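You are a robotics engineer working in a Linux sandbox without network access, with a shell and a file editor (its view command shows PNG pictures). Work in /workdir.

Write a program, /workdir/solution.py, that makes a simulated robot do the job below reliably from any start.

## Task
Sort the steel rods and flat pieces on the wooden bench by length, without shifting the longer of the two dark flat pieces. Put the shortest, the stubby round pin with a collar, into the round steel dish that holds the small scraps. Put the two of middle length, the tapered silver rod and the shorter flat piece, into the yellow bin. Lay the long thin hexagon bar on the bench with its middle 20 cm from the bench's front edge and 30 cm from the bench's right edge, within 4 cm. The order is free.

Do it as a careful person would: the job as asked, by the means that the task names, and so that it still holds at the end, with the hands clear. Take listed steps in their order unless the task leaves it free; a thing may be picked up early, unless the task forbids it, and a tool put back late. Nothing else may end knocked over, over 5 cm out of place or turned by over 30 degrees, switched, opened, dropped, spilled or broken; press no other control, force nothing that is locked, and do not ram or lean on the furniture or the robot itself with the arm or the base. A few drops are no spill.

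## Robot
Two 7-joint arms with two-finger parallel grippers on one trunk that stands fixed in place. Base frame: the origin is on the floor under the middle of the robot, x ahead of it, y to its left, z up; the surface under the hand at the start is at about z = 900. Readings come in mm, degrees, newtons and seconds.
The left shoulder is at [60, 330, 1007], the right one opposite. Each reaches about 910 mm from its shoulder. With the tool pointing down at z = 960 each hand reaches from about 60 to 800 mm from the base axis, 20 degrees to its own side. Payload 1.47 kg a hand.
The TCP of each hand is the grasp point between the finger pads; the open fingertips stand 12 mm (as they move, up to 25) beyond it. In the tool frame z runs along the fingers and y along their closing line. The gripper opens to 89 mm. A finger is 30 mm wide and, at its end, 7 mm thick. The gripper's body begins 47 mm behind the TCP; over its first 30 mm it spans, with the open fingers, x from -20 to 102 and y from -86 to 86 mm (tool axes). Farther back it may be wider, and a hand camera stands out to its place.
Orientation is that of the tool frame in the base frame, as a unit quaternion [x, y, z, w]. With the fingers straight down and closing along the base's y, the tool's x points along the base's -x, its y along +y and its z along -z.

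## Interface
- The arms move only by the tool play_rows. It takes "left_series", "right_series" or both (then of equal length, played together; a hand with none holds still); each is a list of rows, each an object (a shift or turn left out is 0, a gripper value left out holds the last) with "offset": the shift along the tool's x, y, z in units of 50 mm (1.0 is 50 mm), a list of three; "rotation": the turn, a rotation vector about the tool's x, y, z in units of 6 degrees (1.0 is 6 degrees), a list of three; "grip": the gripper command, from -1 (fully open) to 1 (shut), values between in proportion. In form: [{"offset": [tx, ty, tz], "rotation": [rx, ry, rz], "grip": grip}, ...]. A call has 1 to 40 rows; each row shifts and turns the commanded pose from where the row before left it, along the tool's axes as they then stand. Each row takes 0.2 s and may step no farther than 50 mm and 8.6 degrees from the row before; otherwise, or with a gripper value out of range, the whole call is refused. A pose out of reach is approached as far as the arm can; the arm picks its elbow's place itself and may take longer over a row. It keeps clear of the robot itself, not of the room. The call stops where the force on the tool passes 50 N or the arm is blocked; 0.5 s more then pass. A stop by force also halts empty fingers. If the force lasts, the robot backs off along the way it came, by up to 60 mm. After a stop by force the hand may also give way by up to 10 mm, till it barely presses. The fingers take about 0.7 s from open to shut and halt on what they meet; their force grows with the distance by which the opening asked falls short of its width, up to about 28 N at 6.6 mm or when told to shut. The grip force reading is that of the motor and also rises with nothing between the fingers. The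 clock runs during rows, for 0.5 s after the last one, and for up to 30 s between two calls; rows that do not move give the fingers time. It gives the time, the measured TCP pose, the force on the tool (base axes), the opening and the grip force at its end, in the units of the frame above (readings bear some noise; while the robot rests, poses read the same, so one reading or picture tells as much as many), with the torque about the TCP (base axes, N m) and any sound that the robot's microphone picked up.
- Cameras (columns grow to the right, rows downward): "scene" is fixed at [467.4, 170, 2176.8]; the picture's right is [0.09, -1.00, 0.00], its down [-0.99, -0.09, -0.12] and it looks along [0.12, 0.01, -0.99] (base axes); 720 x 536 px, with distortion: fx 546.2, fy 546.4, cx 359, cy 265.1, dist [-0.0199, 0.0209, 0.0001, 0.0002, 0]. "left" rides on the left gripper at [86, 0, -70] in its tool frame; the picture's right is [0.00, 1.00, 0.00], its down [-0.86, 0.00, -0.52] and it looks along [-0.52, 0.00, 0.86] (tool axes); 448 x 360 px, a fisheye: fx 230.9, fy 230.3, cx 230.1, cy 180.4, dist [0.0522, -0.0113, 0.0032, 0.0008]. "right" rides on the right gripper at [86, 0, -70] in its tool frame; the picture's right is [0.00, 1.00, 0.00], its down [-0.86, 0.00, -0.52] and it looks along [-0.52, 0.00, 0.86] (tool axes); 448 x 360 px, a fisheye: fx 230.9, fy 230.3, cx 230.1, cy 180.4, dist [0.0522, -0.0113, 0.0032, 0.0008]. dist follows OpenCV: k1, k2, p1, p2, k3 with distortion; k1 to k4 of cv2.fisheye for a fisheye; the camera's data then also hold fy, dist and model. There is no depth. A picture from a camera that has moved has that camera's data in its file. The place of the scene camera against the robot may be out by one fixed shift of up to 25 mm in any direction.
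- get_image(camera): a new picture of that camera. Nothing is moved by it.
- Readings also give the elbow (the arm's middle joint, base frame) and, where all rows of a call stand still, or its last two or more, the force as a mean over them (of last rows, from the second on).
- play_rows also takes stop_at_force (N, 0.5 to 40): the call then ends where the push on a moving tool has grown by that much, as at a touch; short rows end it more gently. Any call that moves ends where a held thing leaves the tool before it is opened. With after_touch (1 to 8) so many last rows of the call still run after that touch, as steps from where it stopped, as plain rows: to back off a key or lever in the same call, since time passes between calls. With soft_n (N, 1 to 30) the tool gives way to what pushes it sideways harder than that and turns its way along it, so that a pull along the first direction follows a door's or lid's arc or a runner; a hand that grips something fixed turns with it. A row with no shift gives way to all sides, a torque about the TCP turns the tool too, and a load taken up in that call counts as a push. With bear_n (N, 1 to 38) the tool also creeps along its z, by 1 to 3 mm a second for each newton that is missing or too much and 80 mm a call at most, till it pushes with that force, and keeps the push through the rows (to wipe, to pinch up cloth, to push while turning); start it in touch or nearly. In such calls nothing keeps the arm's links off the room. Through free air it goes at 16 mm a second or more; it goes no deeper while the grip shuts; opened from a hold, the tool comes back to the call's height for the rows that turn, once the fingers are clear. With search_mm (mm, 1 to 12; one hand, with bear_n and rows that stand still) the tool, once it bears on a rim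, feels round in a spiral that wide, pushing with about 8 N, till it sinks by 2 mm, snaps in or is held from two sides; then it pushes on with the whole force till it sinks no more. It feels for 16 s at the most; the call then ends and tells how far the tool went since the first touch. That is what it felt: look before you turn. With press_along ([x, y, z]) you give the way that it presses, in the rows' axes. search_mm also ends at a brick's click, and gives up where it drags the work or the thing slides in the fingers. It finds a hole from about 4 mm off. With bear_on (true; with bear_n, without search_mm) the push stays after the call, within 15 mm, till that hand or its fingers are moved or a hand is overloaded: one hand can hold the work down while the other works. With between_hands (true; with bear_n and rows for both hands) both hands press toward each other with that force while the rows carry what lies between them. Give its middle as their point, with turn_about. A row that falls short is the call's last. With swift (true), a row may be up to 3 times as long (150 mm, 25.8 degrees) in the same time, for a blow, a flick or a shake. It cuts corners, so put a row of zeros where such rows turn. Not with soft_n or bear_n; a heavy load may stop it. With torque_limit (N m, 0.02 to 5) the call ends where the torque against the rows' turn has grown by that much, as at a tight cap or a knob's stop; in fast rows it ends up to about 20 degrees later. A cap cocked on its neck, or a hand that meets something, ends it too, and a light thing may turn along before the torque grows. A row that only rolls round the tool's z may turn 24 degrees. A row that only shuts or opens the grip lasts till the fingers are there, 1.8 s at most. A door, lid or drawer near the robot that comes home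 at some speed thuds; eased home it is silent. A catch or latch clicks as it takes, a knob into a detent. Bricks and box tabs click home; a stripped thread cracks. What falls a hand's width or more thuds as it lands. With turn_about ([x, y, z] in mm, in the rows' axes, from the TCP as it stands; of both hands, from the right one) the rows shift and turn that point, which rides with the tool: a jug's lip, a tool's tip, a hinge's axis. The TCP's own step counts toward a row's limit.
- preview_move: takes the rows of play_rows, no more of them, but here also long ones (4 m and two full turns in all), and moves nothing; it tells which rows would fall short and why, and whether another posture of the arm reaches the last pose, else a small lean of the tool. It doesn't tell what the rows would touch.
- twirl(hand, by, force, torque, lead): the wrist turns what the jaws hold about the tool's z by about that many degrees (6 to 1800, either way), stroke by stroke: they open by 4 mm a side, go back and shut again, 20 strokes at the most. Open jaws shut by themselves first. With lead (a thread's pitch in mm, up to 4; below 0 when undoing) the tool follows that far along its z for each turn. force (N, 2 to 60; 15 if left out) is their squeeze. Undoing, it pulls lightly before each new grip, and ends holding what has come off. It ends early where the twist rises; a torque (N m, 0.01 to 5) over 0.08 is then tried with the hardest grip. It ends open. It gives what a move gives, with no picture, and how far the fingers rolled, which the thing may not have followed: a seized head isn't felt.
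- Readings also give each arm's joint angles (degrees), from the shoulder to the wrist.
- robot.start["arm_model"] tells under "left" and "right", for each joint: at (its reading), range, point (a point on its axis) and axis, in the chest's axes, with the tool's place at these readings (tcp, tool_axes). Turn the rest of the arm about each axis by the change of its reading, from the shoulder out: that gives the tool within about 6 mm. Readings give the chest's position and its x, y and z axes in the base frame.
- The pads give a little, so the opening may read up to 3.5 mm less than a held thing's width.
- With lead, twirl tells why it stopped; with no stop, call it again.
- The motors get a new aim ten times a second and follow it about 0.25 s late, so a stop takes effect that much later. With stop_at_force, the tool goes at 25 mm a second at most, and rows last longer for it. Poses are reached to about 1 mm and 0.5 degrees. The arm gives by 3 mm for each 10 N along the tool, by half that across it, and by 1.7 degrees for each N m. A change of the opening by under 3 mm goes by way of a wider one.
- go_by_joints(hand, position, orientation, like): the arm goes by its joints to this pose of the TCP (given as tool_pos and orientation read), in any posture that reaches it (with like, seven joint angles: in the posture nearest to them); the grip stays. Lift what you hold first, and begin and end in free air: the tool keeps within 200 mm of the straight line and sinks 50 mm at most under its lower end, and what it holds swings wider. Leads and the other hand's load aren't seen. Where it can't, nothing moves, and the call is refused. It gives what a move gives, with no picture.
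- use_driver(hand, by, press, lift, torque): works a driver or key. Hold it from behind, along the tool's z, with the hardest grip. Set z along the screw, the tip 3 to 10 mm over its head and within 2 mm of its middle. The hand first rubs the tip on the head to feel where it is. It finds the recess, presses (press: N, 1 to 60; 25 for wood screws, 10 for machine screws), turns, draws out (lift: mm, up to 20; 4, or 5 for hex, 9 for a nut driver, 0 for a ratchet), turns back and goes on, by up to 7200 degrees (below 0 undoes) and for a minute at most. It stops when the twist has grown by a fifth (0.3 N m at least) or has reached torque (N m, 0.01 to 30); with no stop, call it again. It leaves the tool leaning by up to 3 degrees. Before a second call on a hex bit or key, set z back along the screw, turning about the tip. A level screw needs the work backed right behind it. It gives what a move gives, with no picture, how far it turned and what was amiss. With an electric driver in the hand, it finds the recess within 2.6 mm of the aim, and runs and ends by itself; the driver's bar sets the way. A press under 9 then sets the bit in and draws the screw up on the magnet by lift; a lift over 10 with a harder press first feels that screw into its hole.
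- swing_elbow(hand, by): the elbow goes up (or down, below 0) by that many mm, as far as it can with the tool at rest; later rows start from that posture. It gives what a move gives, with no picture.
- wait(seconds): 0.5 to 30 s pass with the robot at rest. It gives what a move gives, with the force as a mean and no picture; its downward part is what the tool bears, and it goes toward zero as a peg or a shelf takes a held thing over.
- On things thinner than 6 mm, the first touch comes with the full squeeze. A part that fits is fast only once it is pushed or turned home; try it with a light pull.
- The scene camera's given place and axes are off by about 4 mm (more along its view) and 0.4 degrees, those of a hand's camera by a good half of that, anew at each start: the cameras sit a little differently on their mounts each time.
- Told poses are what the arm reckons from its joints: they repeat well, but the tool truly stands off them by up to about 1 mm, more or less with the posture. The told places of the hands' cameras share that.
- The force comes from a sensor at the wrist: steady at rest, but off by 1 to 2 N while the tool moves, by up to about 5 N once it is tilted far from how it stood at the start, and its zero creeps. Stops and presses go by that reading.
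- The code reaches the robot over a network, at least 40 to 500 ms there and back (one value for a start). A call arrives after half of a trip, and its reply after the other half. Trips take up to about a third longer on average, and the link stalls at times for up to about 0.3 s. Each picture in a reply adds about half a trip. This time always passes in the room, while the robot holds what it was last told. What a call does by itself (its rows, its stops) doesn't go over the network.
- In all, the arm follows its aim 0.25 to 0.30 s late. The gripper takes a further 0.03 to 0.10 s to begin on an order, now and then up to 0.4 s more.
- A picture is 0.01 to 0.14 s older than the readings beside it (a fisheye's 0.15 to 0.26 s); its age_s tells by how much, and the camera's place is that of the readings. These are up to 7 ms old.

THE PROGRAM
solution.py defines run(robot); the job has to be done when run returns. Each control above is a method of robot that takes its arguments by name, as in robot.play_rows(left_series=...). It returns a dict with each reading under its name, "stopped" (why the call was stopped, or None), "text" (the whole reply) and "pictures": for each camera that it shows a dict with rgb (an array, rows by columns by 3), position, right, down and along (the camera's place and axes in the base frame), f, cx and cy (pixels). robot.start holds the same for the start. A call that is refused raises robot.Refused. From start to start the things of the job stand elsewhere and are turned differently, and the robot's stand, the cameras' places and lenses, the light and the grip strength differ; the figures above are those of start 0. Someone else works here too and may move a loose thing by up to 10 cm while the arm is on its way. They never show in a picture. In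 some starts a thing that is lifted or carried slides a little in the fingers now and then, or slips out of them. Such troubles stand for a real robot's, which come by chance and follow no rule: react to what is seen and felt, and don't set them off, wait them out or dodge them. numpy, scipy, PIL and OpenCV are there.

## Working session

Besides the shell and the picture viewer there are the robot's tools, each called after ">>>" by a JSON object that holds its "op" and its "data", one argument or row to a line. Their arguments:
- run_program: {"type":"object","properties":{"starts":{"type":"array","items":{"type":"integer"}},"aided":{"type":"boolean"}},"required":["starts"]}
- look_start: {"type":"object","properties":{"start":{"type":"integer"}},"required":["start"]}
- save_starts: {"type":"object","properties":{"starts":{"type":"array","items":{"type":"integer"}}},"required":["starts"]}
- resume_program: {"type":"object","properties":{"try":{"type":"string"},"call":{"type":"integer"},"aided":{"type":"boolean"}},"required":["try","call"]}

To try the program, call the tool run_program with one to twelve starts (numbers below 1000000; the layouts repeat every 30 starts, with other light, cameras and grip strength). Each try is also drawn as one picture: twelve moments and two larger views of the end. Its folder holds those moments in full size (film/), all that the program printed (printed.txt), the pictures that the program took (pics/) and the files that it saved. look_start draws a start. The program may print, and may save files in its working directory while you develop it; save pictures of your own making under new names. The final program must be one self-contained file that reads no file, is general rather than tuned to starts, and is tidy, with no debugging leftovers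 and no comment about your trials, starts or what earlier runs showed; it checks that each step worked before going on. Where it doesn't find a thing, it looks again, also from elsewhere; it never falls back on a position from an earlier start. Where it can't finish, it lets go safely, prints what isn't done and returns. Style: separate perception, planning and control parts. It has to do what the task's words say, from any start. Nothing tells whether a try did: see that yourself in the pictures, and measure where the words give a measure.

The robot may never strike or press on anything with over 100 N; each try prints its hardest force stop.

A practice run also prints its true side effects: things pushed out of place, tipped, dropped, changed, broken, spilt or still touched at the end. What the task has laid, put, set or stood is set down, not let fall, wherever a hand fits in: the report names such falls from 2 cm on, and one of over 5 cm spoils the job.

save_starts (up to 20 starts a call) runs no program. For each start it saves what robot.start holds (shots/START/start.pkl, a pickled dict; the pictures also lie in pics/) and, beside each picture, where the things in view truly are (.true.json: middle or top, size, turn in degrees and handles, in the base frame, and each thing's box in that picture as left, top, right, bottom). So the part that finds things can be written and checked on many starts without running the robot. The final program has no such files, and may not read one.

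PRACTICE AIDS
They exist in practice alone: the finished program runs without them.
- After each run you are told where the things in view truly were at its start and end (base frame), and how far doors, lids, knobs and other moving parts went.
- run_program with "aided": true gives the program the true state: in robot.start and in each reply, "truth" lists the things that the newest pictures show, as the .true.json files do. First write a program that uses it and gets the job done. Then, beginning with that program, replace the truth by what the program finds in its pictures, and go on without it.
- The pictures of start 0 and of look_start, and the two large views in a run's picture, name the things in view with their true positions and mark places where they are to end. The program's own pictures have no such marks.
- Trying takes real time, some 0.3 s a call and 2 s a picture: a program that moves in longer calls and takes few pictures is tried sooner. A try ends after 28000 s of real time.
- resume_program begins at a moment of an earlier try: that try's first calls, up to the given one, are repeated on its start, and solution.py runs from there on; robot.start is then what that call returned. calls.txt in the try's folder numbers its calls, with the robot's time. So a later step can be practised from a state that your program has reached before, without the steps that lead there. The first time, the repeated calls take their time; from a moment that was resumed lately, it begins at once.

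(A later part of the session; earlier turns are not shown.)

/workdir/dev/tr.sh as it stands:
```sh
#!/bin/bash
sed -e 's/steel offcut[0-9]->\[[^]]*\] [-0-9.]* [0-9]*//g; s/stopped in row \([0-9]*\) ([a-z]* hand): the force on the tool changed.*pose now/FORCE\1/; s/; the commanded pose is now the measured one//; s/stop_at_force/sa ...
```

```bash
cd /workdir; ls; wc -l src/*.py shim.py offline.py; cat src/p0_model.py
```

```text
dev
pics
runs
shots
solution.py
src
start0
v
  217 src/p0_model.py
  401 src/p2_plan.py
  116 src/p3_control.py
  253 src/p4_job.py
  987 total
"""Sort the steel pieces on the bench by length.

The collared pin is stood in the scrap dish, the tapered rod and the shorter flat
piece are laid in the yellow bin, and the hexagon bar is laid at its measured place.

Parts: geometry and shapes, perception, planning, control, the job.
Units are millimetres, degrees and newtons; poses are 4 x 4 matrices in the base frame.
"""
from collections import namedtuple
from itertools import product

import cv2
import numpy as np
from scipy import ndimage
from scipy.spatial.transform import Rotation

# ======================================================================================
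# Geometry and shapes
# ======================================================================================

X, Y, Z = np.eye(3)
BENCH_Z = 900.0
BENCH_DEPTH, BENCH_LENGTH = 650.0, 1500.0
BAR_FROM_FRONT, BAR_FROM_RIGHT, BAR_TOLERANCE = 200.0, 300.0, 40.0
BIN_FLOOR, BIN_RIM, BIN_INNER_END = 4.0, 125.0, 112.0
DISH_FLOOR, DISH_RIM = 14.0, 42.0

PIN, ROD, SHORT_FLAT, HEX_BAR = "collared pin", "tapered rod", "shorter flat piece", "hexagon bar"
LONG_FLAT, BIN, DISH = "longer flat piece", "yellow bin", "scrap dish"


def shift(vector):
    pose = np.eye(4)
    pose[:3, 3] = vector
    return pose


def turn(axis, degrees):
    pose = np.eye(4)
    pose[:3, :3] = Rotation.from_rotvec(np.radians(degrees) * np.asarray(axis)).as_matrix()
    return pose


def inverse(pose):
    return np.linalg.inv(pose)


def carry(pose, points):
    """Points of a local frame, in the frame that the pose (or stack of poses) is given in."""
    return points @ np.swapaxes(pose[..., :3, :3], -1, -2) + pose[..., None, :3, 3]


def unit(vectors):
    return vectors / np.maximum(np.linalg.norm(vectors, axis=-1, keepdims=True), 1e-9)


def bearing(vector):
    return np.degrees(np.arctan2(vector[..., 1], vector[..., 0]))


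def wrapped(degrees):
    return (degrees + 180.0) % 360.0 - 180.0


def apart(a, b):
    """Distance and angle between two poses."""
    angle = Rotation.from_matrix(a[:3, :3].T @ b[:3, :3]).magnitude()
    return np.linalg.norm(a[:3, 3] - b[:3, 3]), np.degrees(angle)


def between(a, b, share):
    pose = a.copy()
    step = Rotation.from_matrix(a[:3, :3].T @ b[:3, :3]).as_rotvec()
    pose[:3, :3] = a[:3, :3] @ Rotation.from_rotvec(share * step).as_matrix()
    pose[:3, 3] += share * (b[:3, 3] - a[:3, 3])
    return pose


def line(a, b, count):
    return np.array([between(a, b, share) for share in np.linspace(0, 1, count)])


def tool_pose(position, heading, tilt=0.0):
    """Fingers down, camera toward the heading; a tilt swings the fingers toward it."""
    return shift(position) @ turn(Z, heading) @ turn(Y, -tilt) @ turn(X, 180)


class Shape:
    """A solid made of blocks (x0, x1, y0, y1, z0, z1) and rings round z (r0, r1, z0, z1)."""

    def __init__(self, blocks=(), rings=()):
        self.blocks = np.array(blocks, float).reshape(-1, 3, 2)
        self.rings = np.array(rings, float).reshape(-1, 2, 2)
        hulls = list(self.blocks) + [[(-r, r), (-r, r), z] for (_, r), z in self.rings]
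        self.low, self.high = np.min(hulls, axis=(0, 2)), np.max(hulls, axis=(0, 2))

    def distance(self, points):
        """Signed distance of points given in the shape's own frame."""
        polar = np.stack([np.hypot(points[:, 0], points[:, 1]), points[:, 2]], axis=1)
        nearest = np.full(len(points), np.inf)
        for parts, where in ((self.blocks, points), (self.rings, polar)):
            for part in parts:
                gap = np.maximum(part[:, 0] - where, where - part[:, 1])
                outside = np.linalg.norm(np.maximum(gap, 0), axis=1)
                nearest = np.minimum(nearest, outside + np.minimum(gap.max(axis=1), 0))
        return nearest

    def skin(self, spacing=16.0):
        """Points along the edges of all parts."""
        points = []
        for (x0, x1), ys, zs in self.blocks:
            points += product(np.linspace(x0, x1, int((x1 - x0) / spacing) + 2), ys, zs)
        for (_, r), (z0, z1) in self.rings:
            heights = np.linspace(z0, z1, int((z1 - z0) / spacing) + 2)
            for z, angle in product(heights, np.radians(np.arange(0, 360, 45))):
                points.append((r * np.cos(angle), r * np.sin(angle), z))
        return np.array(points)


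# Bars have their origin in the middle and x along them, the rod's x points to its tip.
# Pin, dish and bin have their origin under the middle, the bin's x points to its open front.
SHAPES = {
    PIN: Shape(rings=[(0, 22, 0, 8), (0, 12.5, 8, 88), (0, 18, 88, 108)]),
    ROD: Shape([(-90, -20, -16, 16, -14, 14), (-20, 90, -6, 6, -6, 6)]),
    SHORT_FLAT: Shape([(-110, 110, -15, 15, -5, 5)]),
    LONG_FLAT: Shape([(-150, 150, -22.5, 22.5, -4, 4)]),
    HEX_BAR: Shape([(-180, 180, -11, 11, -9.5, 9.5)]),
    DISH: Shape(rings=[(62, 75, 0, DISH_RIM)]),
    BIN: Shape([(-117, 115, 71, 75, 0, BIN_RIM), (-117, 115, -75, -71, 0, BIN_RIM),
                (-117, -BIN_INNER_END, -75, 75, 0, BIN_RIM), (BIN_INNER_END, 117, -75, 75, 0, 72),
                (BIN_INNER_END, 115, 60, 75, 0, BIN_RIM), (BIN_INNER_END, 115, -75, -60, 0, BIN_RIM)]),
}
# Wall, shelf and peg hooks, from the front right corner of the bench top.
FIXTURES = Shape([(BENCH_DEPTH, 800, -500, 2000, -100, 1200), (520, 700, 420, 970, 250, 274),
                  (515, 700, -100, 1600, 370, 1200)])

Piece = namedtuple("Piece", "width weight centre")    # grip width, weight, centre of mass
PIECES = {
    PIN: Piece(25.0, 5.2, 55.0 * Z),
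    SHORT_FLAT: Piece(30.0, 5.1, 0.0 * X),
    ROD: Piece(32.0, 4.4, -42.0 * X),
    HEX_BAR: Piece(22.0, 8.7, 0.0 * X),
}

FULL_OPENING = 88.8
FINGER_HALF_WIDTH = 15.0
CAMERA_MOUNT = np.array([86.0, 0.0, -70.0])
FINGERS, LINKAGE, BODY, LINKS, LOAD = range(5)


def fingertip(opening):
    """How far the fingertips stand beyond the TCP; they ride on 55 mm links."""
    return np.sqrt(55.0 ** 2 - (opening / 2 - 8.9) ** 2) - 30.0


def hand_spheres(opening):
    """The gripper as rows of x, y, z, radius and group, in the tool frame."""
    tip, pad = fingertip(opening), opening / 2
    root = np.array([pad + 8, tip - 46])
    knuckle = np.array([46.5 + 0.41 * opening, -38 - 0.2 * opening - 0.0018 * opening ** 2])
    half = [(x, pad + 3.5, tip - z, 3.5, FINGERS) for x, z in product((-11.5, -4, 4, 11.5), (3.5, 9))]
    half += [(x, pad + 6, tip - z, 6, FINGERS) for x, z in product((-10, 0, 10), (17, 26, 35))]
    half += [(x, *(root + share * (knuckle - root)), 8 - 2 * share, LINKAGE)
             for x, share in product((-5, 5), (0, 0.33, 0.67, 1))]
    half += [(0, knuckle[0] - 10, knuckle[1] - 13, 8, LINKAGE)]
    half += [(x, y, -57, 10, LINKAGE) for x, y in product((-17, 17), (8, 25, 42))]
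    half += [(0, 26, -75, 27, LINKAGE), (0, 18, -105, 34, LINKAGE), (0, 16, -135, 38, BODY)]
    middle = [(-44, 0, -98, 21, BODY), (-44, 0, -112, 21, BODY), (94, 0, -84, 20, BODY),
              (70, 0, -102, 8, BODY), (52, 0, -115, 8, BODY),
              (0, 0, -175, 50, BODY), (0, 0, -215, 45, BODY), (0, 0, -255, 48, BODY)]
    return np.array(half + [(x, -y, *rest) for x, y, *rest in half] + middle, float)


class Layout:
    """What is known of the bench: its corner, the things on it and any other clutter."""

    def __init__(self):
        self.corner = None      # front right corner of the bench top
        self.poses = {}
        self.clutter = None     # (origin, cell size, grid of distances)

    def distance(self, points, without=(), horizon=70.0):
        """Distance of points from everything but the bench top, up to the horizon."""
        flat = points.reshape(-1, 3)
        nearest = np.full(len(flat), horizon)
        solids = [(SHAPES[name], pose) for name, pose in self.poses.items() if name not in without]
        if self.corner is not None:
            solids.append((FIXTURES, shift(self.corner)))
        for shape, pose in solids:
            local = (flat - pose[:3, 3]) @ pose[:3, :3]
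            near = np.all((local > shape.low - horizon) & (local < shape.high + horizon), axis=1)
            nearest[near] = np.minimum(nearest[near], shape.distance(local[near]))
        if self.clutter is not None:
            origin, cell, grid = self.clutter
            where = ((flat - origin) / cell).T
            nearest = np.minimum(nearest, ndimage.map_coordinates(grid, where, order=1, cval=horizon))
        return nearest.reshape(points.shape[:-1])

    def bar_place(self):
        return self.corner + (BAR_FROM_FRONT, BAR_FROM_RIGHT, 0.0)

    def inside(self, name, container):
        """Whether a piece is known to lie within the walls of the bin or the dish."""
        if name not in self.poses or container not in self.poses:
            return False
        x, y, z = (inverse(self.poses[container]) @ self.poses[name])[:3, 3]
        if container == DISH:
            return np.hypot(x, y) < 62 and z < DISH_RIM
        return abs(x) < BIN_INNER_END and abs(y) < 71 and z < BIN_RIM

    def sorted(self, name):
        if name == HEX_BAR:
            return name in self.poses and np.linalg.norm(
                self.poses[name][:2, 3] - self.bar_place()[:2]) < BAR_TOLERANCE / 2
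        return self.inside(name, DISH if name == PIN else BIN)

wc: shim.py: No such file or directory
wc: offline.py: No such file or directory
```

```bash
cd /workdir; cat src/p2_plan.py
```

```text
# ======================================================================================
# Planning
# ======================================================================================

WANTED_ROOM = np.array([8.0, 15.0, 20.0, 35.0, 8.0])    # by group of spheres
TRAVEL_ROOM, LIFT = 30.0, 40.0
SIDES = {"left": 1, "right": -1}
NUDGE_LEAN, NUDGE_BACK, NUDGE_OUT = 8.0, 7.0, 4.0

Load = namedtuple("Load", "name hold width")            # hold: the piece's pose in the tool frame
Grasp = namedtuple("Grasp", "hover tool opening load cost")
Placing = namedtuple("Placing", "path opening way_out cost")    # path: from hovering to resting
Route = namedtuple("Route", "out across joints into")   # straight out, across by the joints, straight in
Plan = namedtuple("Plan", "side grasp final cost")      # final: goal, not a stop on the way


def close(a, b):
    distance, angle = apart(a, b)
    return distance < 14 and angle < 7


def detour(pose, near):
    if near is None or close(pose, near):
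        return 0.0
    return 0.8 + apart(pose, near)[1] / 300


def rest_pose(side):
    return tool_pose((270, 560 * SIDES[side], 1220), 40 * SIDES[side], 10)


def viewpoint(side, x, y, height, tilt):
    """Tool pose that holds the camera over a place, turned halfway from ahead to outward."""
    tool = tool_pose((x, y, BENCH_Z + height), bearing(np.array([x, y - 330 * SIDES[side]])) / 2, tilt)
    return side, tool @ shift(-CAMERA_MOUNT)


def front_viewpoints(variant):
    """Over the front of the bench, wherever that may stand."""
    x, y = 390 + (0, 35, -25)[variant % 3], (0, -50, 50)[variant % 3]
    stops = (("left", 140), ("left", 460), ("right", -160), ("right", -470))
    return [viewpoint(side, x, across + y, 400, 25) for side, across in stops]


def back_viewpoints(corner, variant):
    x, y = corner[0] + 395 + (0, -40, -20)[variant % 3], (0, 50, -50)[variant % 3]
    stops = (("right", -420), ("right", -140), ("left", 450), ("left", 160))
    return [viewpoint(side, x, across + y, 320, 40) for side, across in stops]


class Arm:
    """Joint model of one arm. It works with the elbow up, the third joint at zero."""

    LINK_RADII = np.array([60, 60, 60, 62, 60, 52, 46, 44, 48, 48], float)

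    def __init__(self, start, side):
        model = start["arm_model"][side]
        chest = shift(start["chest position"])
        chest[:3, :3] = np.array(start["chest axes"]).T
        self.reference = np.array(model["at"])
        self.points = carry(chest, np.array(model["point"]))
        self.axes = unit(np.array(model["axis"]) @ chest[:3, :3].T)
        tool = shift(model["tcp"])
        tool[:3, :3] = Rotation.from_matrix(np.array(model["tool_axes"]).T).as_matrix()
        self.tool = chest @ tool
        self.shoulder = self.points[0]
        self.sense = np.sign(self.axes[0, 2])

    def chain(self, joints):
        """Tool poses, joint points and joint axes for rows of joint angles."""
        moved = np.tile(np.eye(4), (len(joints), 1, 1))
        points, axes = [], []
        for point, axis, angle in zip(self.points, self.axes, np.radians(joints - self.reference).T):
            points.append(moved[:, :3, :3] @ point + moved[:, :3, 3])
            axes.append(moved[:, :3, :3] @ axis)
            cross = np.cross(np.eye(3), axis)
            step = np.tile(np.eye(4), (len(joints), 1, 1))
            step[:, :3, :3] += (np.sin(angle)[:, None, None] * cross
                                + (1 - np.cos(angle))[:, None, None] * (cross @ cross))
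            step[:, :3, 3] = point - step[:, :3, :3] @ point
            moved = moved @ step
        return moved @ self.tool, np.stack(points, axis=1), np.stack(axes, axis=1)

    def solve(self, tools):
        """Joint angles for tool poses, and whether each is reached well within the limits."""
        azimuth = bearing(tools[:, :3, 3] - 245 * tools[:, :3, 2] - self.shoulder)
        joints = np.tile([0.0, 10, 0, 85, 0, 60, 0], (len(tools), 1))
        joints[:, 0] = self.sense * azimuth
        joints[:, 6] = -self.sense * wrapped(bearing(tools[:, :3, 1]) + 90 - azimuth)
        free, busy = [0, 1, 3, 4, 5, 6], np.arange(len(tools))
        for _ in range(25):
            reached, points, axes = self.chain(joints[busy])
            twist = Rotation.from_matrix(tools[busy, :3, :3] @ reached[:, :3, :3].transpose(0, 2, 1))
            error = np.hstack([tools[busy, :3, 3] - reached[:, :3, 3], 200 * twist.as_rotvec()])
            columns = np.dstack([np.cross(axes, reached[:, None, :3, 3] - points), 200 * axes])[:, free]
            step = np.linalg.solve(columns @ columns.transpose(0, 2, 1) + 9 * np.eye(6),
                                   columns @ error[..., None])[..., 0]
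            step = np.degrees(step) / np.maximum(1, np.abs(step).max(axis=1, keepdims=True) / 0.4)
            joints[np.ix_(busy, free)] += step
            busy = busy[np.linalg.norm(error, axis=1) > 0.1]
            if not len(busy):
                break
        joints[:, 6] = wrapped(joints[:, 6])
        good = np.all((joints > [-130, -100, -1, 36, -85, -15, -160])
                      & (joints < [130, 95, 1, 165, 85, 165, 160]), axis=1)
        good[busy] = False
        return joints, good

    def links(self, joints):
        """Centres of the spheres that cover the arm from the shoulder to the wrist."""
        tools, points, _ = self.chain(joints)
        shoulder, upper, elbow, wrist = (points[:, i] for i in (1, 2, 3, 4))
        behind = tools[:, :3, 3] - 235 * tools[:, :3, 2]
        centres = [shoulder + share * (upper - shoulder) for share in (0.3, 0.6, 0.9)]
        centres += [elbow + share * (wrist - elbow) for share in (0, 0.2, 0.4, 0.6, 0.8, 1)]
        return np.stack(centres + [(wrist + behind) / 2], axis=1)


class Planner:
    """Chooses grasps, placings and routes that keep the arms clear of the layout."""

    def __init__(self, arms, layout):
        self.arms, self.layout = arms, layout

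    # ---- clearance -------------------------------------------------------------------

    def room(self, side, tools, joints, opening, load=None, without=(), touching=False):
        """Clearance of each group of spheres at each pose; touching frees fingers and load
        from the bench top."""
        spheres = hand_spheres(opening)
        if load is not None:
            skin = carry(load.hold, SHAPES[load.name].skin())
            spheres = np.vstack([spheres, np.c_[skin, np.zeros(len(skin)), np.full(len(skin), LOAD)]])
            without = (load.name, *without)
        arm = self.arms[side]
        centres = np.hstack([carry(tools, spheres[:, :3]), arm.links(joints)])
        radii = np.r_[spheres[:, 3], arm.LINK_RADII]
        groups = np.r_[spheres[:, 4], np.full(len(arm.LINK_RADII), LINKS)]
        height = centres[..., 2] - BENCH_Z
        if touching:
            height[:, (groups == FINGERS) | (groups == LOAD)] = np.inf
        gaps = np.minimum(self.layout.distance(centres, without, horizon=100.0), height) - radii
        return np.stack([gaps[:, groups == group].min(axis=1, initial=99.0) for group in range(5)], axis=1)

    def rate(self, side, paths, opening, load=None, without=()):
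        """Cost of each of several equally long tool paths; infinite if it cannot be done."""
        paths = np.asarray(paths)
        count, length = paths.shape[:2]
        joints, good = self.arms[side].solve(paths.reshape(-1, 4, 4))
        joints = joints.reshape(count, length, 7)
        good = good.reshape(count, length).all(axis=1) & (np.ptp(joints[..., 6], axis=1) < 90)
        costs = np.full(count, np.inf)
        if good.any():
            joints = joints[good]
            room = self.room(side, paths[good].reshape(-1, 4, 4), joints.reshape(-1, 7),
                             opening, load, without, touching=True)
            room = room.reshape(-1, length, 5).min(axis=1)
            strain = np.stack([(55 - joints[..., 3]) / 19, (np.abs(joints[..., 4]) - 25) / 40,
                               (18 - joints[..., 5]) / 18, (np.abs(joints[..., 6]) - 135) / 25],
                              axis=-1).max(axis=1)
            cost = 4 * (np.clip(1 - room / WANTED_ROOM, 0, None) ** 2).sum(axis=1)
            cost += (np.clip(strain, 0, None) ** 2).sum(axis=1)
            costs[good] = np.where(room.min(axis=1) > 0, cost, np.inf)
        return costs

    # ---- grasps ----------------------------------------------------------------------

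    def standing_pin_grasps(self, side):
        """Round the shaft, under the head, or by the head itself, from any side."""
        foot = self.layout.poses[PIN][:3, 3]
        outward = bearing(foot - self.arms[side].shoulder)
        styles = [(tilt, (tilt - 65) / 2, height, 25.0, 0.0)
                  for tilt, height in product((40, 45, 50, 55, 60, 65), (43, 55))]
        styles += [(tilt, -5 * np.sin(np.radians(tilt)), 95 + 5 * np.cos(np.radians(tilt)), 36.0, 1.0)
                   for tilt in (0, 20, 35, 45, 55, 62)]
        for tilt, ahead, height, width, cost in styles:
            relative = tool_pose((ahead, 0, height), 0, tilt)
            for swing in (0, -12, 12, -25, 25, -40, 40, -55, 55) + (-90, 90) * (tilt == 0):
                tool = shift(foot) @ turn(Z, outward + swing) @ relative
                for hover in (tool @ shift(-80 * Z), shift(75 * Z) @ tool @ shift(-25 * Z)):
                    yield Grasp(hover, tool, 58.0, Load(PIN, inverse(relative), width),
                                cost + (swing / 60) ** 2)

    def lying_grasps(self, name):
        """From above, across the piece, near its centre of mass; the tool may lean along it."""
        pose, piece = self.layout.poses[name], PIECES[name]
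        axis = pose[:3, 2] if name == PIN else pose[:3, 0]
        centre = carry(pose, piece.centre[None])[0]
        if name == PIN:
            styles = [(1, tilt, offset, 0.0) for tilt, offset in ((-30, -3), (-38, -6), (-45, -8))]
            styles += [(flip, 0, -5, 0.5) for flip in (1, -1)]
        else:
            offsets = {SHORT_FLAT: (13, -13), ROD: (0, -8), HEX_BAR: (0,)}[name]
            styles = [(flip, tilt, offset, (tilt / 22) ** 2)
                      for flip, tilt, offset in product((1, -1), (0, 7, -7, 14, -14, 22, -22), offsets)]
        under = {PIN: 16.0, SHORT_FLAT: 6.0, ROD: 9.0, HEX_BAR: 8.0}[name]
        for (flip, tilt, offset, cost), gap in product(styles, (13.0, 7.0)):
            point = centre + offset * axis
            lean = np.radians(abs(tilt))
            lowest = max(point[2] - under, BENCH_Z + 2.0)
            height = lowest + fingertip(piece.width) * np.cos(lean) + FINGER_HALF_WIDTH * np.sin(lean)
            tool = tool_pose(point, bearing(flip * axis), tilt)
            tool = tool @ shift(-Z * (height - point[2]) / np.cos(lean))
            if name == SHORT_FLAT and flip * offset < 0:
                cost += 1.5     # the end under the camera would be out of its view
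            if name == ROD:
                cost += 0.3 * (flip < 0) + 0.2 * (offset != 0)
            hover = shift(65 * Z) @ tool
            yield Grasp(hover, tool, piece.width + 2 * gap,
                        Load(name, inverse(tool) @ pose, piece.width), cost)

    def grasps(self, side, name, near=None):
        """The possible grasps of a piece where it lies, the best first; those that start near
        a given pose are favoured."""
        standing = name == PIN and self.layout.poses[PIN][2, 2] > 0.7
        options = list(self.standing_pin_grasps(side) if standing else self.lying_grasps(name))
        rated = []
        for opening in {grasp.opening for grasp in options}:
            batch = [grasp for grasp in options if grasp.opening == opening]
            paths = [[*line(grasp.hover, grasp.tool, 4), shift(LIFT * Z) @ grasp.tool] for grasp in batch]
            rated += [grasp._replace(cost=grasp.cost + cost + detour(grasp.hover, near))
                      for grasp, cost in zip(batch, self.rate(side, paths, opening)) if np.isfinite(cost)]
        return sorted(rated, key=lambda grasp: grasp.cost)

    # ---- placings --------------------------------------------------------------------

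    def bin_paths(self, load):
        """Poses of a piece on its way into the bin. The flat piece is nearly as long as the
        bin, so it goes in one end first and is levelled inside."""
        frame = self.layout.poses[BIN]
        other = ROD if load.name == SHORT_FLAT else SHORT_FLAT
        floor = BIN_FLOOR + self.layout.inside(other, BIN) * 2 * SHAPES[other].high[2]
        end, half = SHAPES[load.name].high[[0, 2]]
        for facing in (0, 180):
            if load.name == ROD:
                for along in (0, -8, 8):
                    heights = np.r_[np.linspace(BIN_RIM + 22, floor + 22, 4), floor] + half
                    yield [frame @ shift((along, 0, z)) @ turn(Z, facing) for z in heights], abs(along) / 40
                continue
            for sense, slope in product((-1, 1), (20, 14)):
                foot = shift((-sense * end, 0, half)) @ turn(Z, facing)
                stages = [(BIN_RIM + 20, 7, slope), (floor + 60, 7, slope), (floor + 14, 1.5, slope),
                          (floor + 8, 1.5, slope / 2), (floor + 8, 2, 0), (floor, 2, 0)]
                path = []
                for z, gap, angle in stages:
                    gap += 2 * half * np.sin(np.radians(angle))
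                    corner = shift((sense * (BIN_INNER_END - gap), 0, z)) @ turn(Y, sense * angle)
                    path.append(frame @ corner @ foot)
                yield path, 0.4 * (sense > 0) + 0.5 * (slope < 20)

    def upright_pin(self, side, load, foot, swing):
        """Pose of the held pin standing at a place, with the tool pointing outward."""
        fingers = load.hold[2, :3] + 0.01 * load.hold[0, :3]
        return shift(foot) @ turn(Z, bearing(foot - self.arms[side].shoulder) + swing - bearing(fingers))

    def dish_paths(self, side, load):
        """Poses of the pin on its way into the dish: in low from the front, because of the shelf."""
        foot = self.layout.poses[DISH][:3, 3] + DISH_FLOOR * Z
        over = DISH_RIM - DISH_FLOOR + 10
        for swing in (0, -8, 8, -16, 16, -25, 25):
            rest = self.upright_pin(side, load, foot, swing)
            inward = -unit((rest @ inverse(load.hold))[:3, 2] * (1, 1, 0))
            stages = ((115, over + 5), (75, over), (34, over), (15, 21), (0, 18), (0, 0))
            yield [shift(back * inward + up * Z) @ rest for back, up in stages], (swing / 25) ** 2

    def nudges(self, side, load, resting):
        """Tool poses and strokes, as far as they can be done: the pin, leaning a little, goes out
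        from the middle of the dish and pushes scraps aside with the low edge of its collar."""
        foot = (resting @ load.hold)[:3, 3]
        lean_of_tool = np.hypot(resting[0, 2], resting[1, 2])
        nudges = []
        for ahead, aside in np.array([(1, 1), (-1, -1), (1, -1), (-1, 1)]) * NUDGE_LEAN / np.sqrt(2):
            tool = resting @ turn(Y, -ahead) @ turn(Z, aside / max(lean_of_tool, 0.4))
            pin = tool @ load.hold
            way = unit(pin[:3, 2] * (1, 1, 0))
            start = shift(foot - pin[:3, 3] - NUDGE_BACK * way + 3 * Z) @ tool
            nudges.append((start, (NUDGE_BACK + NUDGE_OUT) * way))
        paths = [[shift(16 * Z) @ start, shift(stroke) @ start] for start, stroke in nudges]
        costs = self.rate(side, paths, load.width, load)
        return [nudge for nudge, cost in zip(nudges, costs) if np.isfinite(cost)]

    def bench_paths(self, side, load, spots):
        """Poses of a piece that is set down on the bench top at one of the spots."""
        for spot, cost in spots:
            if load.name == PIN and abs(load.hold[2, 2]) > 0.2:
                rests = [self.upright_pin(side, load, spot, 0)]
            elif load.name == PIN:
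                rests = [shift(spot + 21 * Z) @ turn(Z, yaw) @ turn(Y, 90) @ shift(-55 * Z)
                         @ turn(Z, 180 - bearing(-load.hold[2, :3])) for yaw in range(0, 360, 45)]
            else:
                middle = shift(spot + SHAPES[load.name].high[2] * Z)
                rests = [middle @ turn(Z, yaw) for yaw in range(0, 360, 15 if len(spots) == 1 else 90)]
            for rest in rests:
                x, y, _ = (carry(rest, SHAPES[load.name].skin()) - self.layout.corner).T
                if x.min() > 10 and y.min() > 10:
                    yield [shift(z * Z) @ rest for z in (45, 10, 0)], cost + 0.3 * (x.min() < 40)

    def free_spots(self, load, near):
        """Open places of the bench top that both arms reach, the roomiest and nearest first."""
        grid = np.array([(x, y, BENCH_Z) for x in np.arange(self.layout.corner[0] + 70, 620, 35)
                         for y in np.arange(-280, 300, 35)])
        room = self.layout.distance(grid + 10 * Z, without=(load.name,), horizon=150.0)
        reach = np.max([np.linalg.norm((grid - arm.shoulder)[:, :2], axis=1) for arm in self.arms.values()], axis=0)
        costs = (1 - room / 150) * 3 + np.clip(reach - 620, 0, None) / 40
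        if near is not None:
            costs += np.linalg.norm(grid[:, :2] - near[:2, 3], axis=1) / 200
        return [(grid[i], costs[i]) for i in np.argsort(costs)[:24]]

    def placing(self, side, load, final=True, near=None):
        """The best way to put a held piece at its goal, or else down at a free spot."""
        without, opening = (), 58.0 if load.name == PIN else load.width + 20
        if not final:
            options = self.bench_paths(side, load, self.free_spots(load, near))
        elif load.name == HEX_BAR:
            options = self.bench_paths(side, load, [(self.layout.bar_place(), 0.0)])
        elif load.name == PIN:
            options = self.dish_paths(side, load)
        else:
            options, opening = self.bin_paths(load), load.width + 8
            without = [name for name in PIECES if self.layout.inside(name, BIN)]
        options = [(np.array(path) @ inverse(load.hold), cost) for path, cost in options]
        if not options:
            return None
        costs = self.rate(side, [path for path, _ in options], load.width, load, without)
        costs += [cost + detour(path[0], near) for path, cost in options]
        if not np.isfinite(costs.min()):
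            return None
        path, cost = options[int(np.argmin(costs))][0], costs.min()
        if final and load.name == PIN:
            return Placing(path, opening, path[::-1], cost + 0.4 * (4 - len(self.nudges(side, load, path[-1]))))
        if load.name == PIN:
            return Placing(path, opening, [path[-1] @ shift(-80 * Z)], cost)
        return Placing(path, opening, [shift(max(path[0, 2, 3] - path[-1, 2, 3] - 10, 65) * Z) @ path[-1]], cost)

    def plan(self, name, sides=tuple(SIDES), near=None):
        """The best hand and grasp to take a piece to its goal, or else to a free spot."""
        grasps = {side: self.grasps(side, name, near) for side in sides}
        for final in (True, False):
            best = None
            for side in sides:
                placings = {}
                for grasp in grasps[side]:
                    if best is not None and (grasp.cost >= best.cost or not final):
                        break
                    key = grasp.load.hold.round(2).tobytes()
                    if key not in placings:
                        placings[key] = self.placing(side, grasp.load, final)
                    if placings[key] and (best is None or grasp.cost + placings[key].cost < best.cost):
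                        best = Plan(side, grasp, final, grasp.cost + placings[key].cost)
            if best is not None:
                return best
        return None

    # ---- routes ----------------------------------------------------------------------

    def exits(self, side, tool, opening, load):
        """Short straight ways up and inward from a pose: (length, room, poses, last joints)."""
        arm = self.arms[side]
        inward = unit((arm.shoulder - tool[:3, 3]) * (1, 1, 0))
        found = []
        for up, back in product((0, 35, 70, 120, 180), (0, 50, 130)):
            poses = line(tool, shift(up * Z + back * inward) @ tool, 6)
            if back and load is not None and poses[-1, 0, 3] < self.layout.corner[0] + 40:
                continue        # a load stays over the bench
            joints, good = arm.solve(poses)
            if good[1:].all() or up + back == 0:
                room = self.room(side, poses, joints, opening, load).min(axis=1)
                found.append((np.hypot(up, back), room, poses, joints[-1]))
        return found

    def route(self, side, start, wrist, goal, opening, load=None):
        """A clear route between two tool poses. The wrist angle tells which way round the hand
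        may turn."""
        arm = self.arms[side]
        if not arm.solve(goal[None])[1][0]:
            return None
        outs, ins = (self.exits(side, end, opening, load) for end in (start, goal))
        wanted = min(TRAVEL_ROOM, outs[0][1][0] - 2, ins[0][1][0] - 2)
        best, best_room = None, min(wanted, 4.0)
        for out, into in sorted(product(outs, ins), key=lambda pair: pair[0][0] + pair[1][0]):
            room = min(out[1].min(), into[1].min())
            if room <= best_room and room < wanted:
                continue
            first = out[3].copy()
            first[6] = wrist + wrapped(first[6] - wrist)
            count = int(np.abs(into[3] - first).max() / 3) + 4
            joints = np.linspace(first, into[3], count)
            poses = arm.chain(joints)[0]
            poses[0], poses[-1] = out[2][-1], into[2][-1]
            across = self.room(side, poses, joints, opening, load).min(axis=1)
            away = np.minimum(*(np.linalg.norm(poses[:, :3, 3] - end[:3, 3], axis=1) for end in (start, goal)))
            shortfall = np.minimum(wanted + away / 5, TRAVEL_ROOM) - across
            room = min(room, wanted - shortfall.max())
            route = Route(out[2], poses, joints, into[2][::-1])
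            if room >= wanted:
                return route
            if room > best_room:
                best, best_room = route, room
        return best
```

```bash
cd /workdir; cat src/p3_control.py src/p4_job.py
```

```text
# ======================================================================================
# Control
# ======================================================================================

ROW_MM, ROW_DEGREES, ROWS_PER_CALL = 50.0, 6.0, 40
GRIP_TOLERANCE = 5.5


class Setback(Exception):
    """A step did not work out; the job has to look again and try anew."""


class Hand:
    """One arm with its gripper and camera."""

    def __init__(self, robot, side):
        self.robot, self.side = robot, side
        self.opening, self.load = FULL_OPENING, None
        self.read(robot.start)
        self.aim = self.pose

    def read(self, reply):
        self.pose = shift(reply[f"{self.side}_tool_pos"])
        self.pose[:3, :3] = Rotation.from_quat(reply[f"{self.side}_orientation"]).as_matrix()
        self.joints = np.array(reply[f"{self.side}_joint angles"], float)
        self.width = reply[f"{self.side}_width"]
        self.force = np.array(reply.get(f"{self.side}_mean force", reply[f"{self.side}_ft_force"]), float)

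    def arrived(self, reply, aim):
        """Take in the reply to a move and tell whether the hand is where it was sent."""
        self.read(reply)
        distance, angle = apart(self.pose, aim)
        there = reply["stopped"] is None and distance < 6 and angle < 3
        self.aim = aim if there else self.pose
        if self.load is not None and not there:
            self.weigh()
        if self.load is not None and not self.holds():
            raise Setback(f"the {self.load.name} has slipped from the fingers")
        return there

    def holds(self):
        return self.load is not None and abs(self.width - self.load.width) < GRIP_TOLERANCE

    def picture(self):
        return View(self.robot.get_image(camera=self.side)["pictures"][self.side], self.side,
                    self.pose, self.width)

    def weigh(self):
        """The downward force on the resting tool."""
        self.read(self.robot.wait(seconds=0.5))
        return -self.force[2]

    def grip(self, opening):
        if opening != self.opening:
            self.opening = opening
            command = float(np.clip(1 - 2 * opening / FULL_OPENING, -1, 1))
            self.read(self.robot.play_rows(**{f"{self.side}_series": [{"grip": command}]}))

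    def waypoints(self, poses, pace, spin):
        """Evenly spaced poses along a path, at most pace mm and spin degrees apart."""
        path = [self.aim, *poses]
        lengths = [max(np.divide(apart(a, b), (pace, spin))) + 1e-6 for a, b in zip(path, path[1:])]
        marks = np.cumsum([0.0] + lengths)
        if marks[-1] < 0.01:
            return []
        places = np.interp(np.linspace(0, marks[-1], int(np.ceil(marks[-1])) + 1)[1:], marks, range(len(path)))
        starts = np.minimum(places.astype(int), len(path) - 2)
        return [between(path[i], path[i + 1], place - i) for i, place in zip(starts, places)]

    def play(self, waypoints, **options):
        """Go through the waypoints in one call; False if it was stopped on the way."""
        rows = []
        for before, after in zip([self.aim, *waypoints], waypoints):
            step = inverse(before) @ after
            twist = Rotation.from_matrix(step[:3, :3]).as_rotvec(degrees=True)
            rows.append({"offset": (step[:3, 3] / ROW_MM).tolist(), "rotation": (twist / ROW_DEGREES).tolist()})
        return self.arrived(self.robot.play_rows(**{f"{self.side}_series": rows}, **options), waypoints[-1])

    def move(self, poses, pace=20.0, spin=4.0):
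        """Follow a path that is known to be free."""
        waypoints = self.waypoints(poses, pace, spin)
        for first in range(0, len(waypoints), ROWS_PER_CALL):
            if not self.play(waypoints[first:first + ROWS_PER_CALL]):
                raise Setback(f"the {self.side} arm was stopped on its way")

    def feel(self, poses, force, pace=5.0, spin=2.0):
        """Follow a path slowly; True if it ended early at a touch."""
        waypoints = self.waypoints(poses, pace, spin)
        return not all(self.play(waypoints[first:first + ROWS_PER_CALL], stop_at_force=force)
                       for first in range(0, len(waypoints), ROWS_PER_CALL))

    def swing(self, pose, joints):
        """Go by the joints to a pose in open air, into the given posture."""
        orientation = Rotation.from_matrix(pose[:3, :3]).as_quat().tolist()
        try:
            reply = self.robot.go_by_joints(hand=self.side, position=pose[:3, 3].tolist(),
                                            orientation=orientation, like=joints.tolist())
        except self.robot.Refused:
            return self.move([pose], pace=30.0, spin=6.0)
        if not self.arrived(reply, pose):
            raise Setback(f"the {self.side} arm was stopped on its way")

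    def follow(self, route):
        """Travel along a route in short stretches, each ending with the elbow up. A load is
        carried by rows, which are gentler and stop at once if it slips."""
        pace = 40.0 if self.load is None else 20.0
        self.move(route.out, pace)
        for part in np.array_split(range(len(route.joints)), len(route.joints) // 16 + 1):
            pose, joints = route.across[part[-1]], route.joints[part[-1]]
            if self.load is not None or close(pose, self.aim):
                self.move(route.across[part], pace)
            if not close(pose, self.aim) or abs(self.joints[2]) > 12:
                self.swing(pose, joints)
        self.move(route.into, pace)


# ======================================================================================
# The job
# ======================================================================================

GOALS = {PIN: DISH, SHORT_FLAT: BIN, ROD: BIN, HEX_BAR: None}
MOST_ROUNDS = 12
TOUCH, BUMP = 2.5, 4.0      # newtons: setting a piece down, meeting something unforeseen


class Job:
    """Looks the bench over, then moves piece after piece and checks each step."""

    def __init__(self, robot):
        self.robot = robot
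        self.layout = Layout()
        self.sight = Sight(self.layout)
        self.planner = Planner({side: Arm(robot.start, side) for side in SIDES}, self.layout)
        self.hands = {side: Hand(robot, side) for side in SIDES}

    # ---- getting about and looking ---------------------------------------------------

    def travel(self, hand, goal):
        route = self.planner.route(hand.side, hand.aim, hand.joints[6], goal, hand.width, hand.load)
        if route is None:
            raise Setback(f"the {hand.side} hand has no clear way")
        hand.follow(route)

    def park(self, hand):
        if not close(hand.aim, rest_pose(hand.side)):
            self.travel(hand, rest_pose(hand.side))

    def take_turn(self, side):
        """Clear the way for one hand."""
        for hand in self.hands.values():
            if hand.side != side:
                self.park(hand)
        return self.hands[side]

    def unfold(self):
        for side in sorted(SIDES, key=lambda side: -SIDES[side] * self.hands[side].pose[1, 3]):
            pose = rest_pose(side)
            self.hands[side].swing(pose, self.planner.arms[side].solve(pose[None])[0][0])

    def pictures(self, viewpoints):
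        views = []
        for side, pose in viewpoints:
            hand = self.take_turn(side)
            hand.grip(FULL_OPENING)
            self.travel(hand, pose)
            views.append(hand.picture())
        return views

    def survey(self, variant=0):
        """Look over the front and then the back of the bench; each variant from other places."""
        views = self.pictures(front_viewpoints(variant))
        if self.layout.corner is None and not self.sight.find_bench(views):
            raise Setback("the edges of the bench were not seen")
        views += self.pictures(back_viewpoints(self.layout.corner, variant))
        self.sight.survey(views)

    def look(self, hand, names):
        """Find the named things anew from where the hand is, and how its load sits."""
        view = hand.picture()
        if hand.load is not None:
            hand.load = self.sight.in_hand(view, hand.load)
        self.sight.refresh(view, names, hand.load)
        for name in names:
            if name not in self.layout.poses:
                raise Setback(f"the {name} is not where it was expected")

    # ---- picking up ------------------------------------------------------------------

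    def grasp(self, hand, grasp):
        """Reach round a piece and shut the fingers on it; False, back at the hover pose, if it
        is not there as planned."""
        name = grasp.load.name
        expected = self.layout.poses[name]
        if not hand.feel([grasp.hover, grasp.tool], BUMP):
            self.sight.refresh(hand.picture(), [name])
            seen = self.layout.poses.setdefault(name, expected)
            if apart(seen, expected)[0] < 7:
                hand.grip(0.0)
                if abs(hand.width - grasp.load.width) < GRIP_TOLERANCE:
                    return True
                hand.grip(grasp.opening)
        hand.move([grasp.hover], pace=12.0)
        return False

    def lift(self, hand, load):
        empty = hand.weigh()
        hand.load = load
        del self.layout.poses[load.name]
        hand.move([shift(LIFT * Z) @ hand.aim], pace=8.0)
        if hand.weigh() - empty < 0.4 * PIECES[load.name].weight:
            raise Setback(f"the weight of the {load.name} is not felt")
        self.look(hand, [])

    def pick_up(self, hand, plan):
        """Hover over a piece until a fresh look agrees with the plan, then take it up."""
        name = plan.grasp.load.name
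        for _ in range(5):
            hand.grip(plan.grasp.opening)
            self.travel(hand, plan.grasp.hover)
            self.look(hand, [name])
            plan = self.planner.plan(name, [hand.side], near=hand.aim)
            if plan is None:
                break
            hand.grip(plan.grasp.opening)
            if close(plan.grasp.hover, hand.aim) and self.grasp(hand, plan.grasp):
                self.lift(hand, plan.grasp.load)
                return plan
        raise Setback(f"the {name} could not be grasped")

    # ---- setting down ----------------------------------------------------------------

    def bring(self, hand, final):
        """Carry the load until a fresh look agrees with the placing that was planned."""
        container = GOALS[hand.load.name] if final else None
        placing = self.planner.placing(hand.side, hand.load, final, near=hand.aim)
        for _ in range(4):
            if placing is None:
                break
            self.travel(hand, placing.path[0])
            self.look(hand, [container] if container else [])
            placing = self.planner.placing(hand.side, hand.load, final, near=hand.aim)
            if placing is not None and close(placing.path[0], hand.aim):
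                return placing
        raise Setback(f"there is no way to set the {hand.load.name} down as planned")

    def touch_down(self, hand, rest):
        """Lower the load until it is borne; how far above its planned rest that happened."""
        if not hand.feel([shift(-14 * Z) @ rest], TOUCH, pace=1.5):
            raise Setback(f"the {hand.load.name} found nothing to rest on")
        return hand.pose[2, 3] - rest[2, 3]

    def seat_pin(self, hand, rest):
        """Stand the pin on the floor of the dish. While it meets scraps instead, which it might
        topple from, ease them aside."""
        above = shift(16 * Z)
        for _ in range(2):
            if self.touch_down(hand, rest) < 4:
                return
            for start, stroke in self.planner.nudges(hand.side, hand.load, rest):
                hand.move([above @ rest, above @ start], pace=8.0, spin=3.0)
                self.touch_down(hand, start)
                raised = shift(1.0 * Z) @ hand.aim
                hand.move([raised], pace=2.0)
                hand.feel([shift(stroke) @ raised], BUMP, pace=2.0)
                hand.move([above @ raised], pace=8.0)
            hand.move([above @ rest], pace=8.0, spin=3.0)
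        self.touch_down(hand, rest)

    def release(self, hand, opening):
        """Open the fingers, at first only a little, and note where the piece is left."""
        load, hand.load = hand.load, None
        self.layout.poses[load.name] = hand.pose @ load.hold
        hand.grip(hand.width + 4)
        hand.grip(opening)

    def set_down(self, hand, placing, final):
        name, (*way_in, rest) = hand.load.name, placing.path
        hand.move(way_in[:1])
        if hand.feel(way_in[1:], BUMP):
            nearest = int(np.argmin([apart(pose, hand.pose)[0] for pose in way_in]))
            hand.move([shift(8 * Z) @ hand.aim, *way_in[:max(nearest, 1)][::-1]], pace=10.0)
            return False
        if name == PIN and final:
            self.seat_pin(hand, rest)
        else:
            self.touch_down(hand, rest)
        self.release(hand, placing.opening)
        hand.move(placing.way_out, pace=12.0)
        self.look(hand, [name])
        return True

    def move_piece(self, plan):
        hand = self.take_turn(plan.side)
        plan = self.pick_up(hand, plan)
        for _ in range(3):
            if self.set_down(hand, self.bring(hand, plan.final), plan.final):
                return
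        raise Setback(f"something is in the way of the {hand.load.name}")

    def let_go(self, hand):
        """Empty a hand: set its load down at a free spot, or else right where it is."""
        if hand.holds():
            try:
                self.set_down(hand, self.bring(hand, False), False)
            except Setback as setback:
                print(f"{setback}.")
        if hand.holds():
            hand.feel([shift((BENCH_Z - hand.pose[2, 3]) * Z) @ hand.aim], TOUCH, pace=3.0)
            self.release(hand, hand.width + 14)
        hand.load = None

    # ---- the whole -------------------------------------------------------------------

    def left_to_do(self):
        return [name for name in GOALS if not self.layout.sorted(name)]

    def next_plan(self):
        """The first piece that is easily taken to its goal, or else the least awkward move.
        The flat piece goes into the bin before the rod if it can."""
        plans = []
        for name in self.left_to_do():
            if name in self.layout.poses and GOALS[name] in (None, *self.layout.poses):
                plan = self.planner.plan(name)
                if plan is not None:
                    early = name == ROD and not self.layout.sorted(SHORT_FLAT)
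                    plans.append((plan.cost + 20 * early + 40 * (not plan.final), plan))
                    if plans[-1][0] < 6:
                        break
        return min(plans, key=lambda entry: entry[0])[1] if plans else None

    def work(self):
        surveys, plan = 0, None
        for _ in range(MOST_ROUNDS):
            try:
                if plan is None:
                    for hand in self.hands.values():
                        self.let_go(hand)
                    surveys += 1
                    self.survey(surveys - 1)
                    if not self.left_to_do():
                        return
                else:
                    self.move_piece(plan)
                plan = self.next_plan()
            except Setback as setback:
                print(f"Trying again: {setback}.")
                plan = None

    def finish(self):
        for hand in self.hands.values():
            try:
                self.let_go(hand)
                self.park(hand)
            except (Setback, self.robot.Refused) as trouble:
                print(f"The {hand.side} hand stays where it is: {trouble}.")
        for name in self.left_to_do():
            print(f"Not done: the {name} was not seen at its goal.")
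        if not self.left_to_do():
            print("All four pieces are at their goals.")


def run(robot):
    job = Job(robot)
    try:
        job.unfold()
        job.work()
    except (Setback, robot.Refused) as trouble:
        print(f"Giving up: {trouble}.")
    job.finish()
```

```bash
cd /workdir; cat shim.py offline.py; cat geo.py; cat tr.sh; ls runs runs/008* | head -80
```

```text
runs:
003_start12
004_start2
005_start2
006_start0
007_start1
007_start2
007_start3
007_start4
007_start5
007_start6
008_start1
008_start10
008_start11
008_start12
008_start13
008_start14
008_start8
008_start9

runs/008_start1:
calls.txt
film
film.png
log.pkl
pics
printed.txt
solution.py
trace.txt

runs/008_start10:
calls.txt
film
film.png
log.pkl
pics
printed.txt
solution.py
trace.txt

runs/008_start11:
calls.txt
film
film.png
log.pkl
pics
printed.txt
solution.py
trace.txt

runs/008_start12:
calls.txt
film
film.png
log.pkl
pics
printed.txt
solution.py
trace.txt

runs/008_start13:
calls.txt
film
film.png
log.pkl
pics
printed.txt
solution.py
trace.txt

runs/008_start14:
calls.txt
film
film.png
log.pkl
pics
printed.txt
solution.py
trace.txt
cat: shim.py: No such file or directory
cat: offline.py: No such file or directory
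cat: geo.py: No such file or directory
cat: tr.sh: No such file or directory
```

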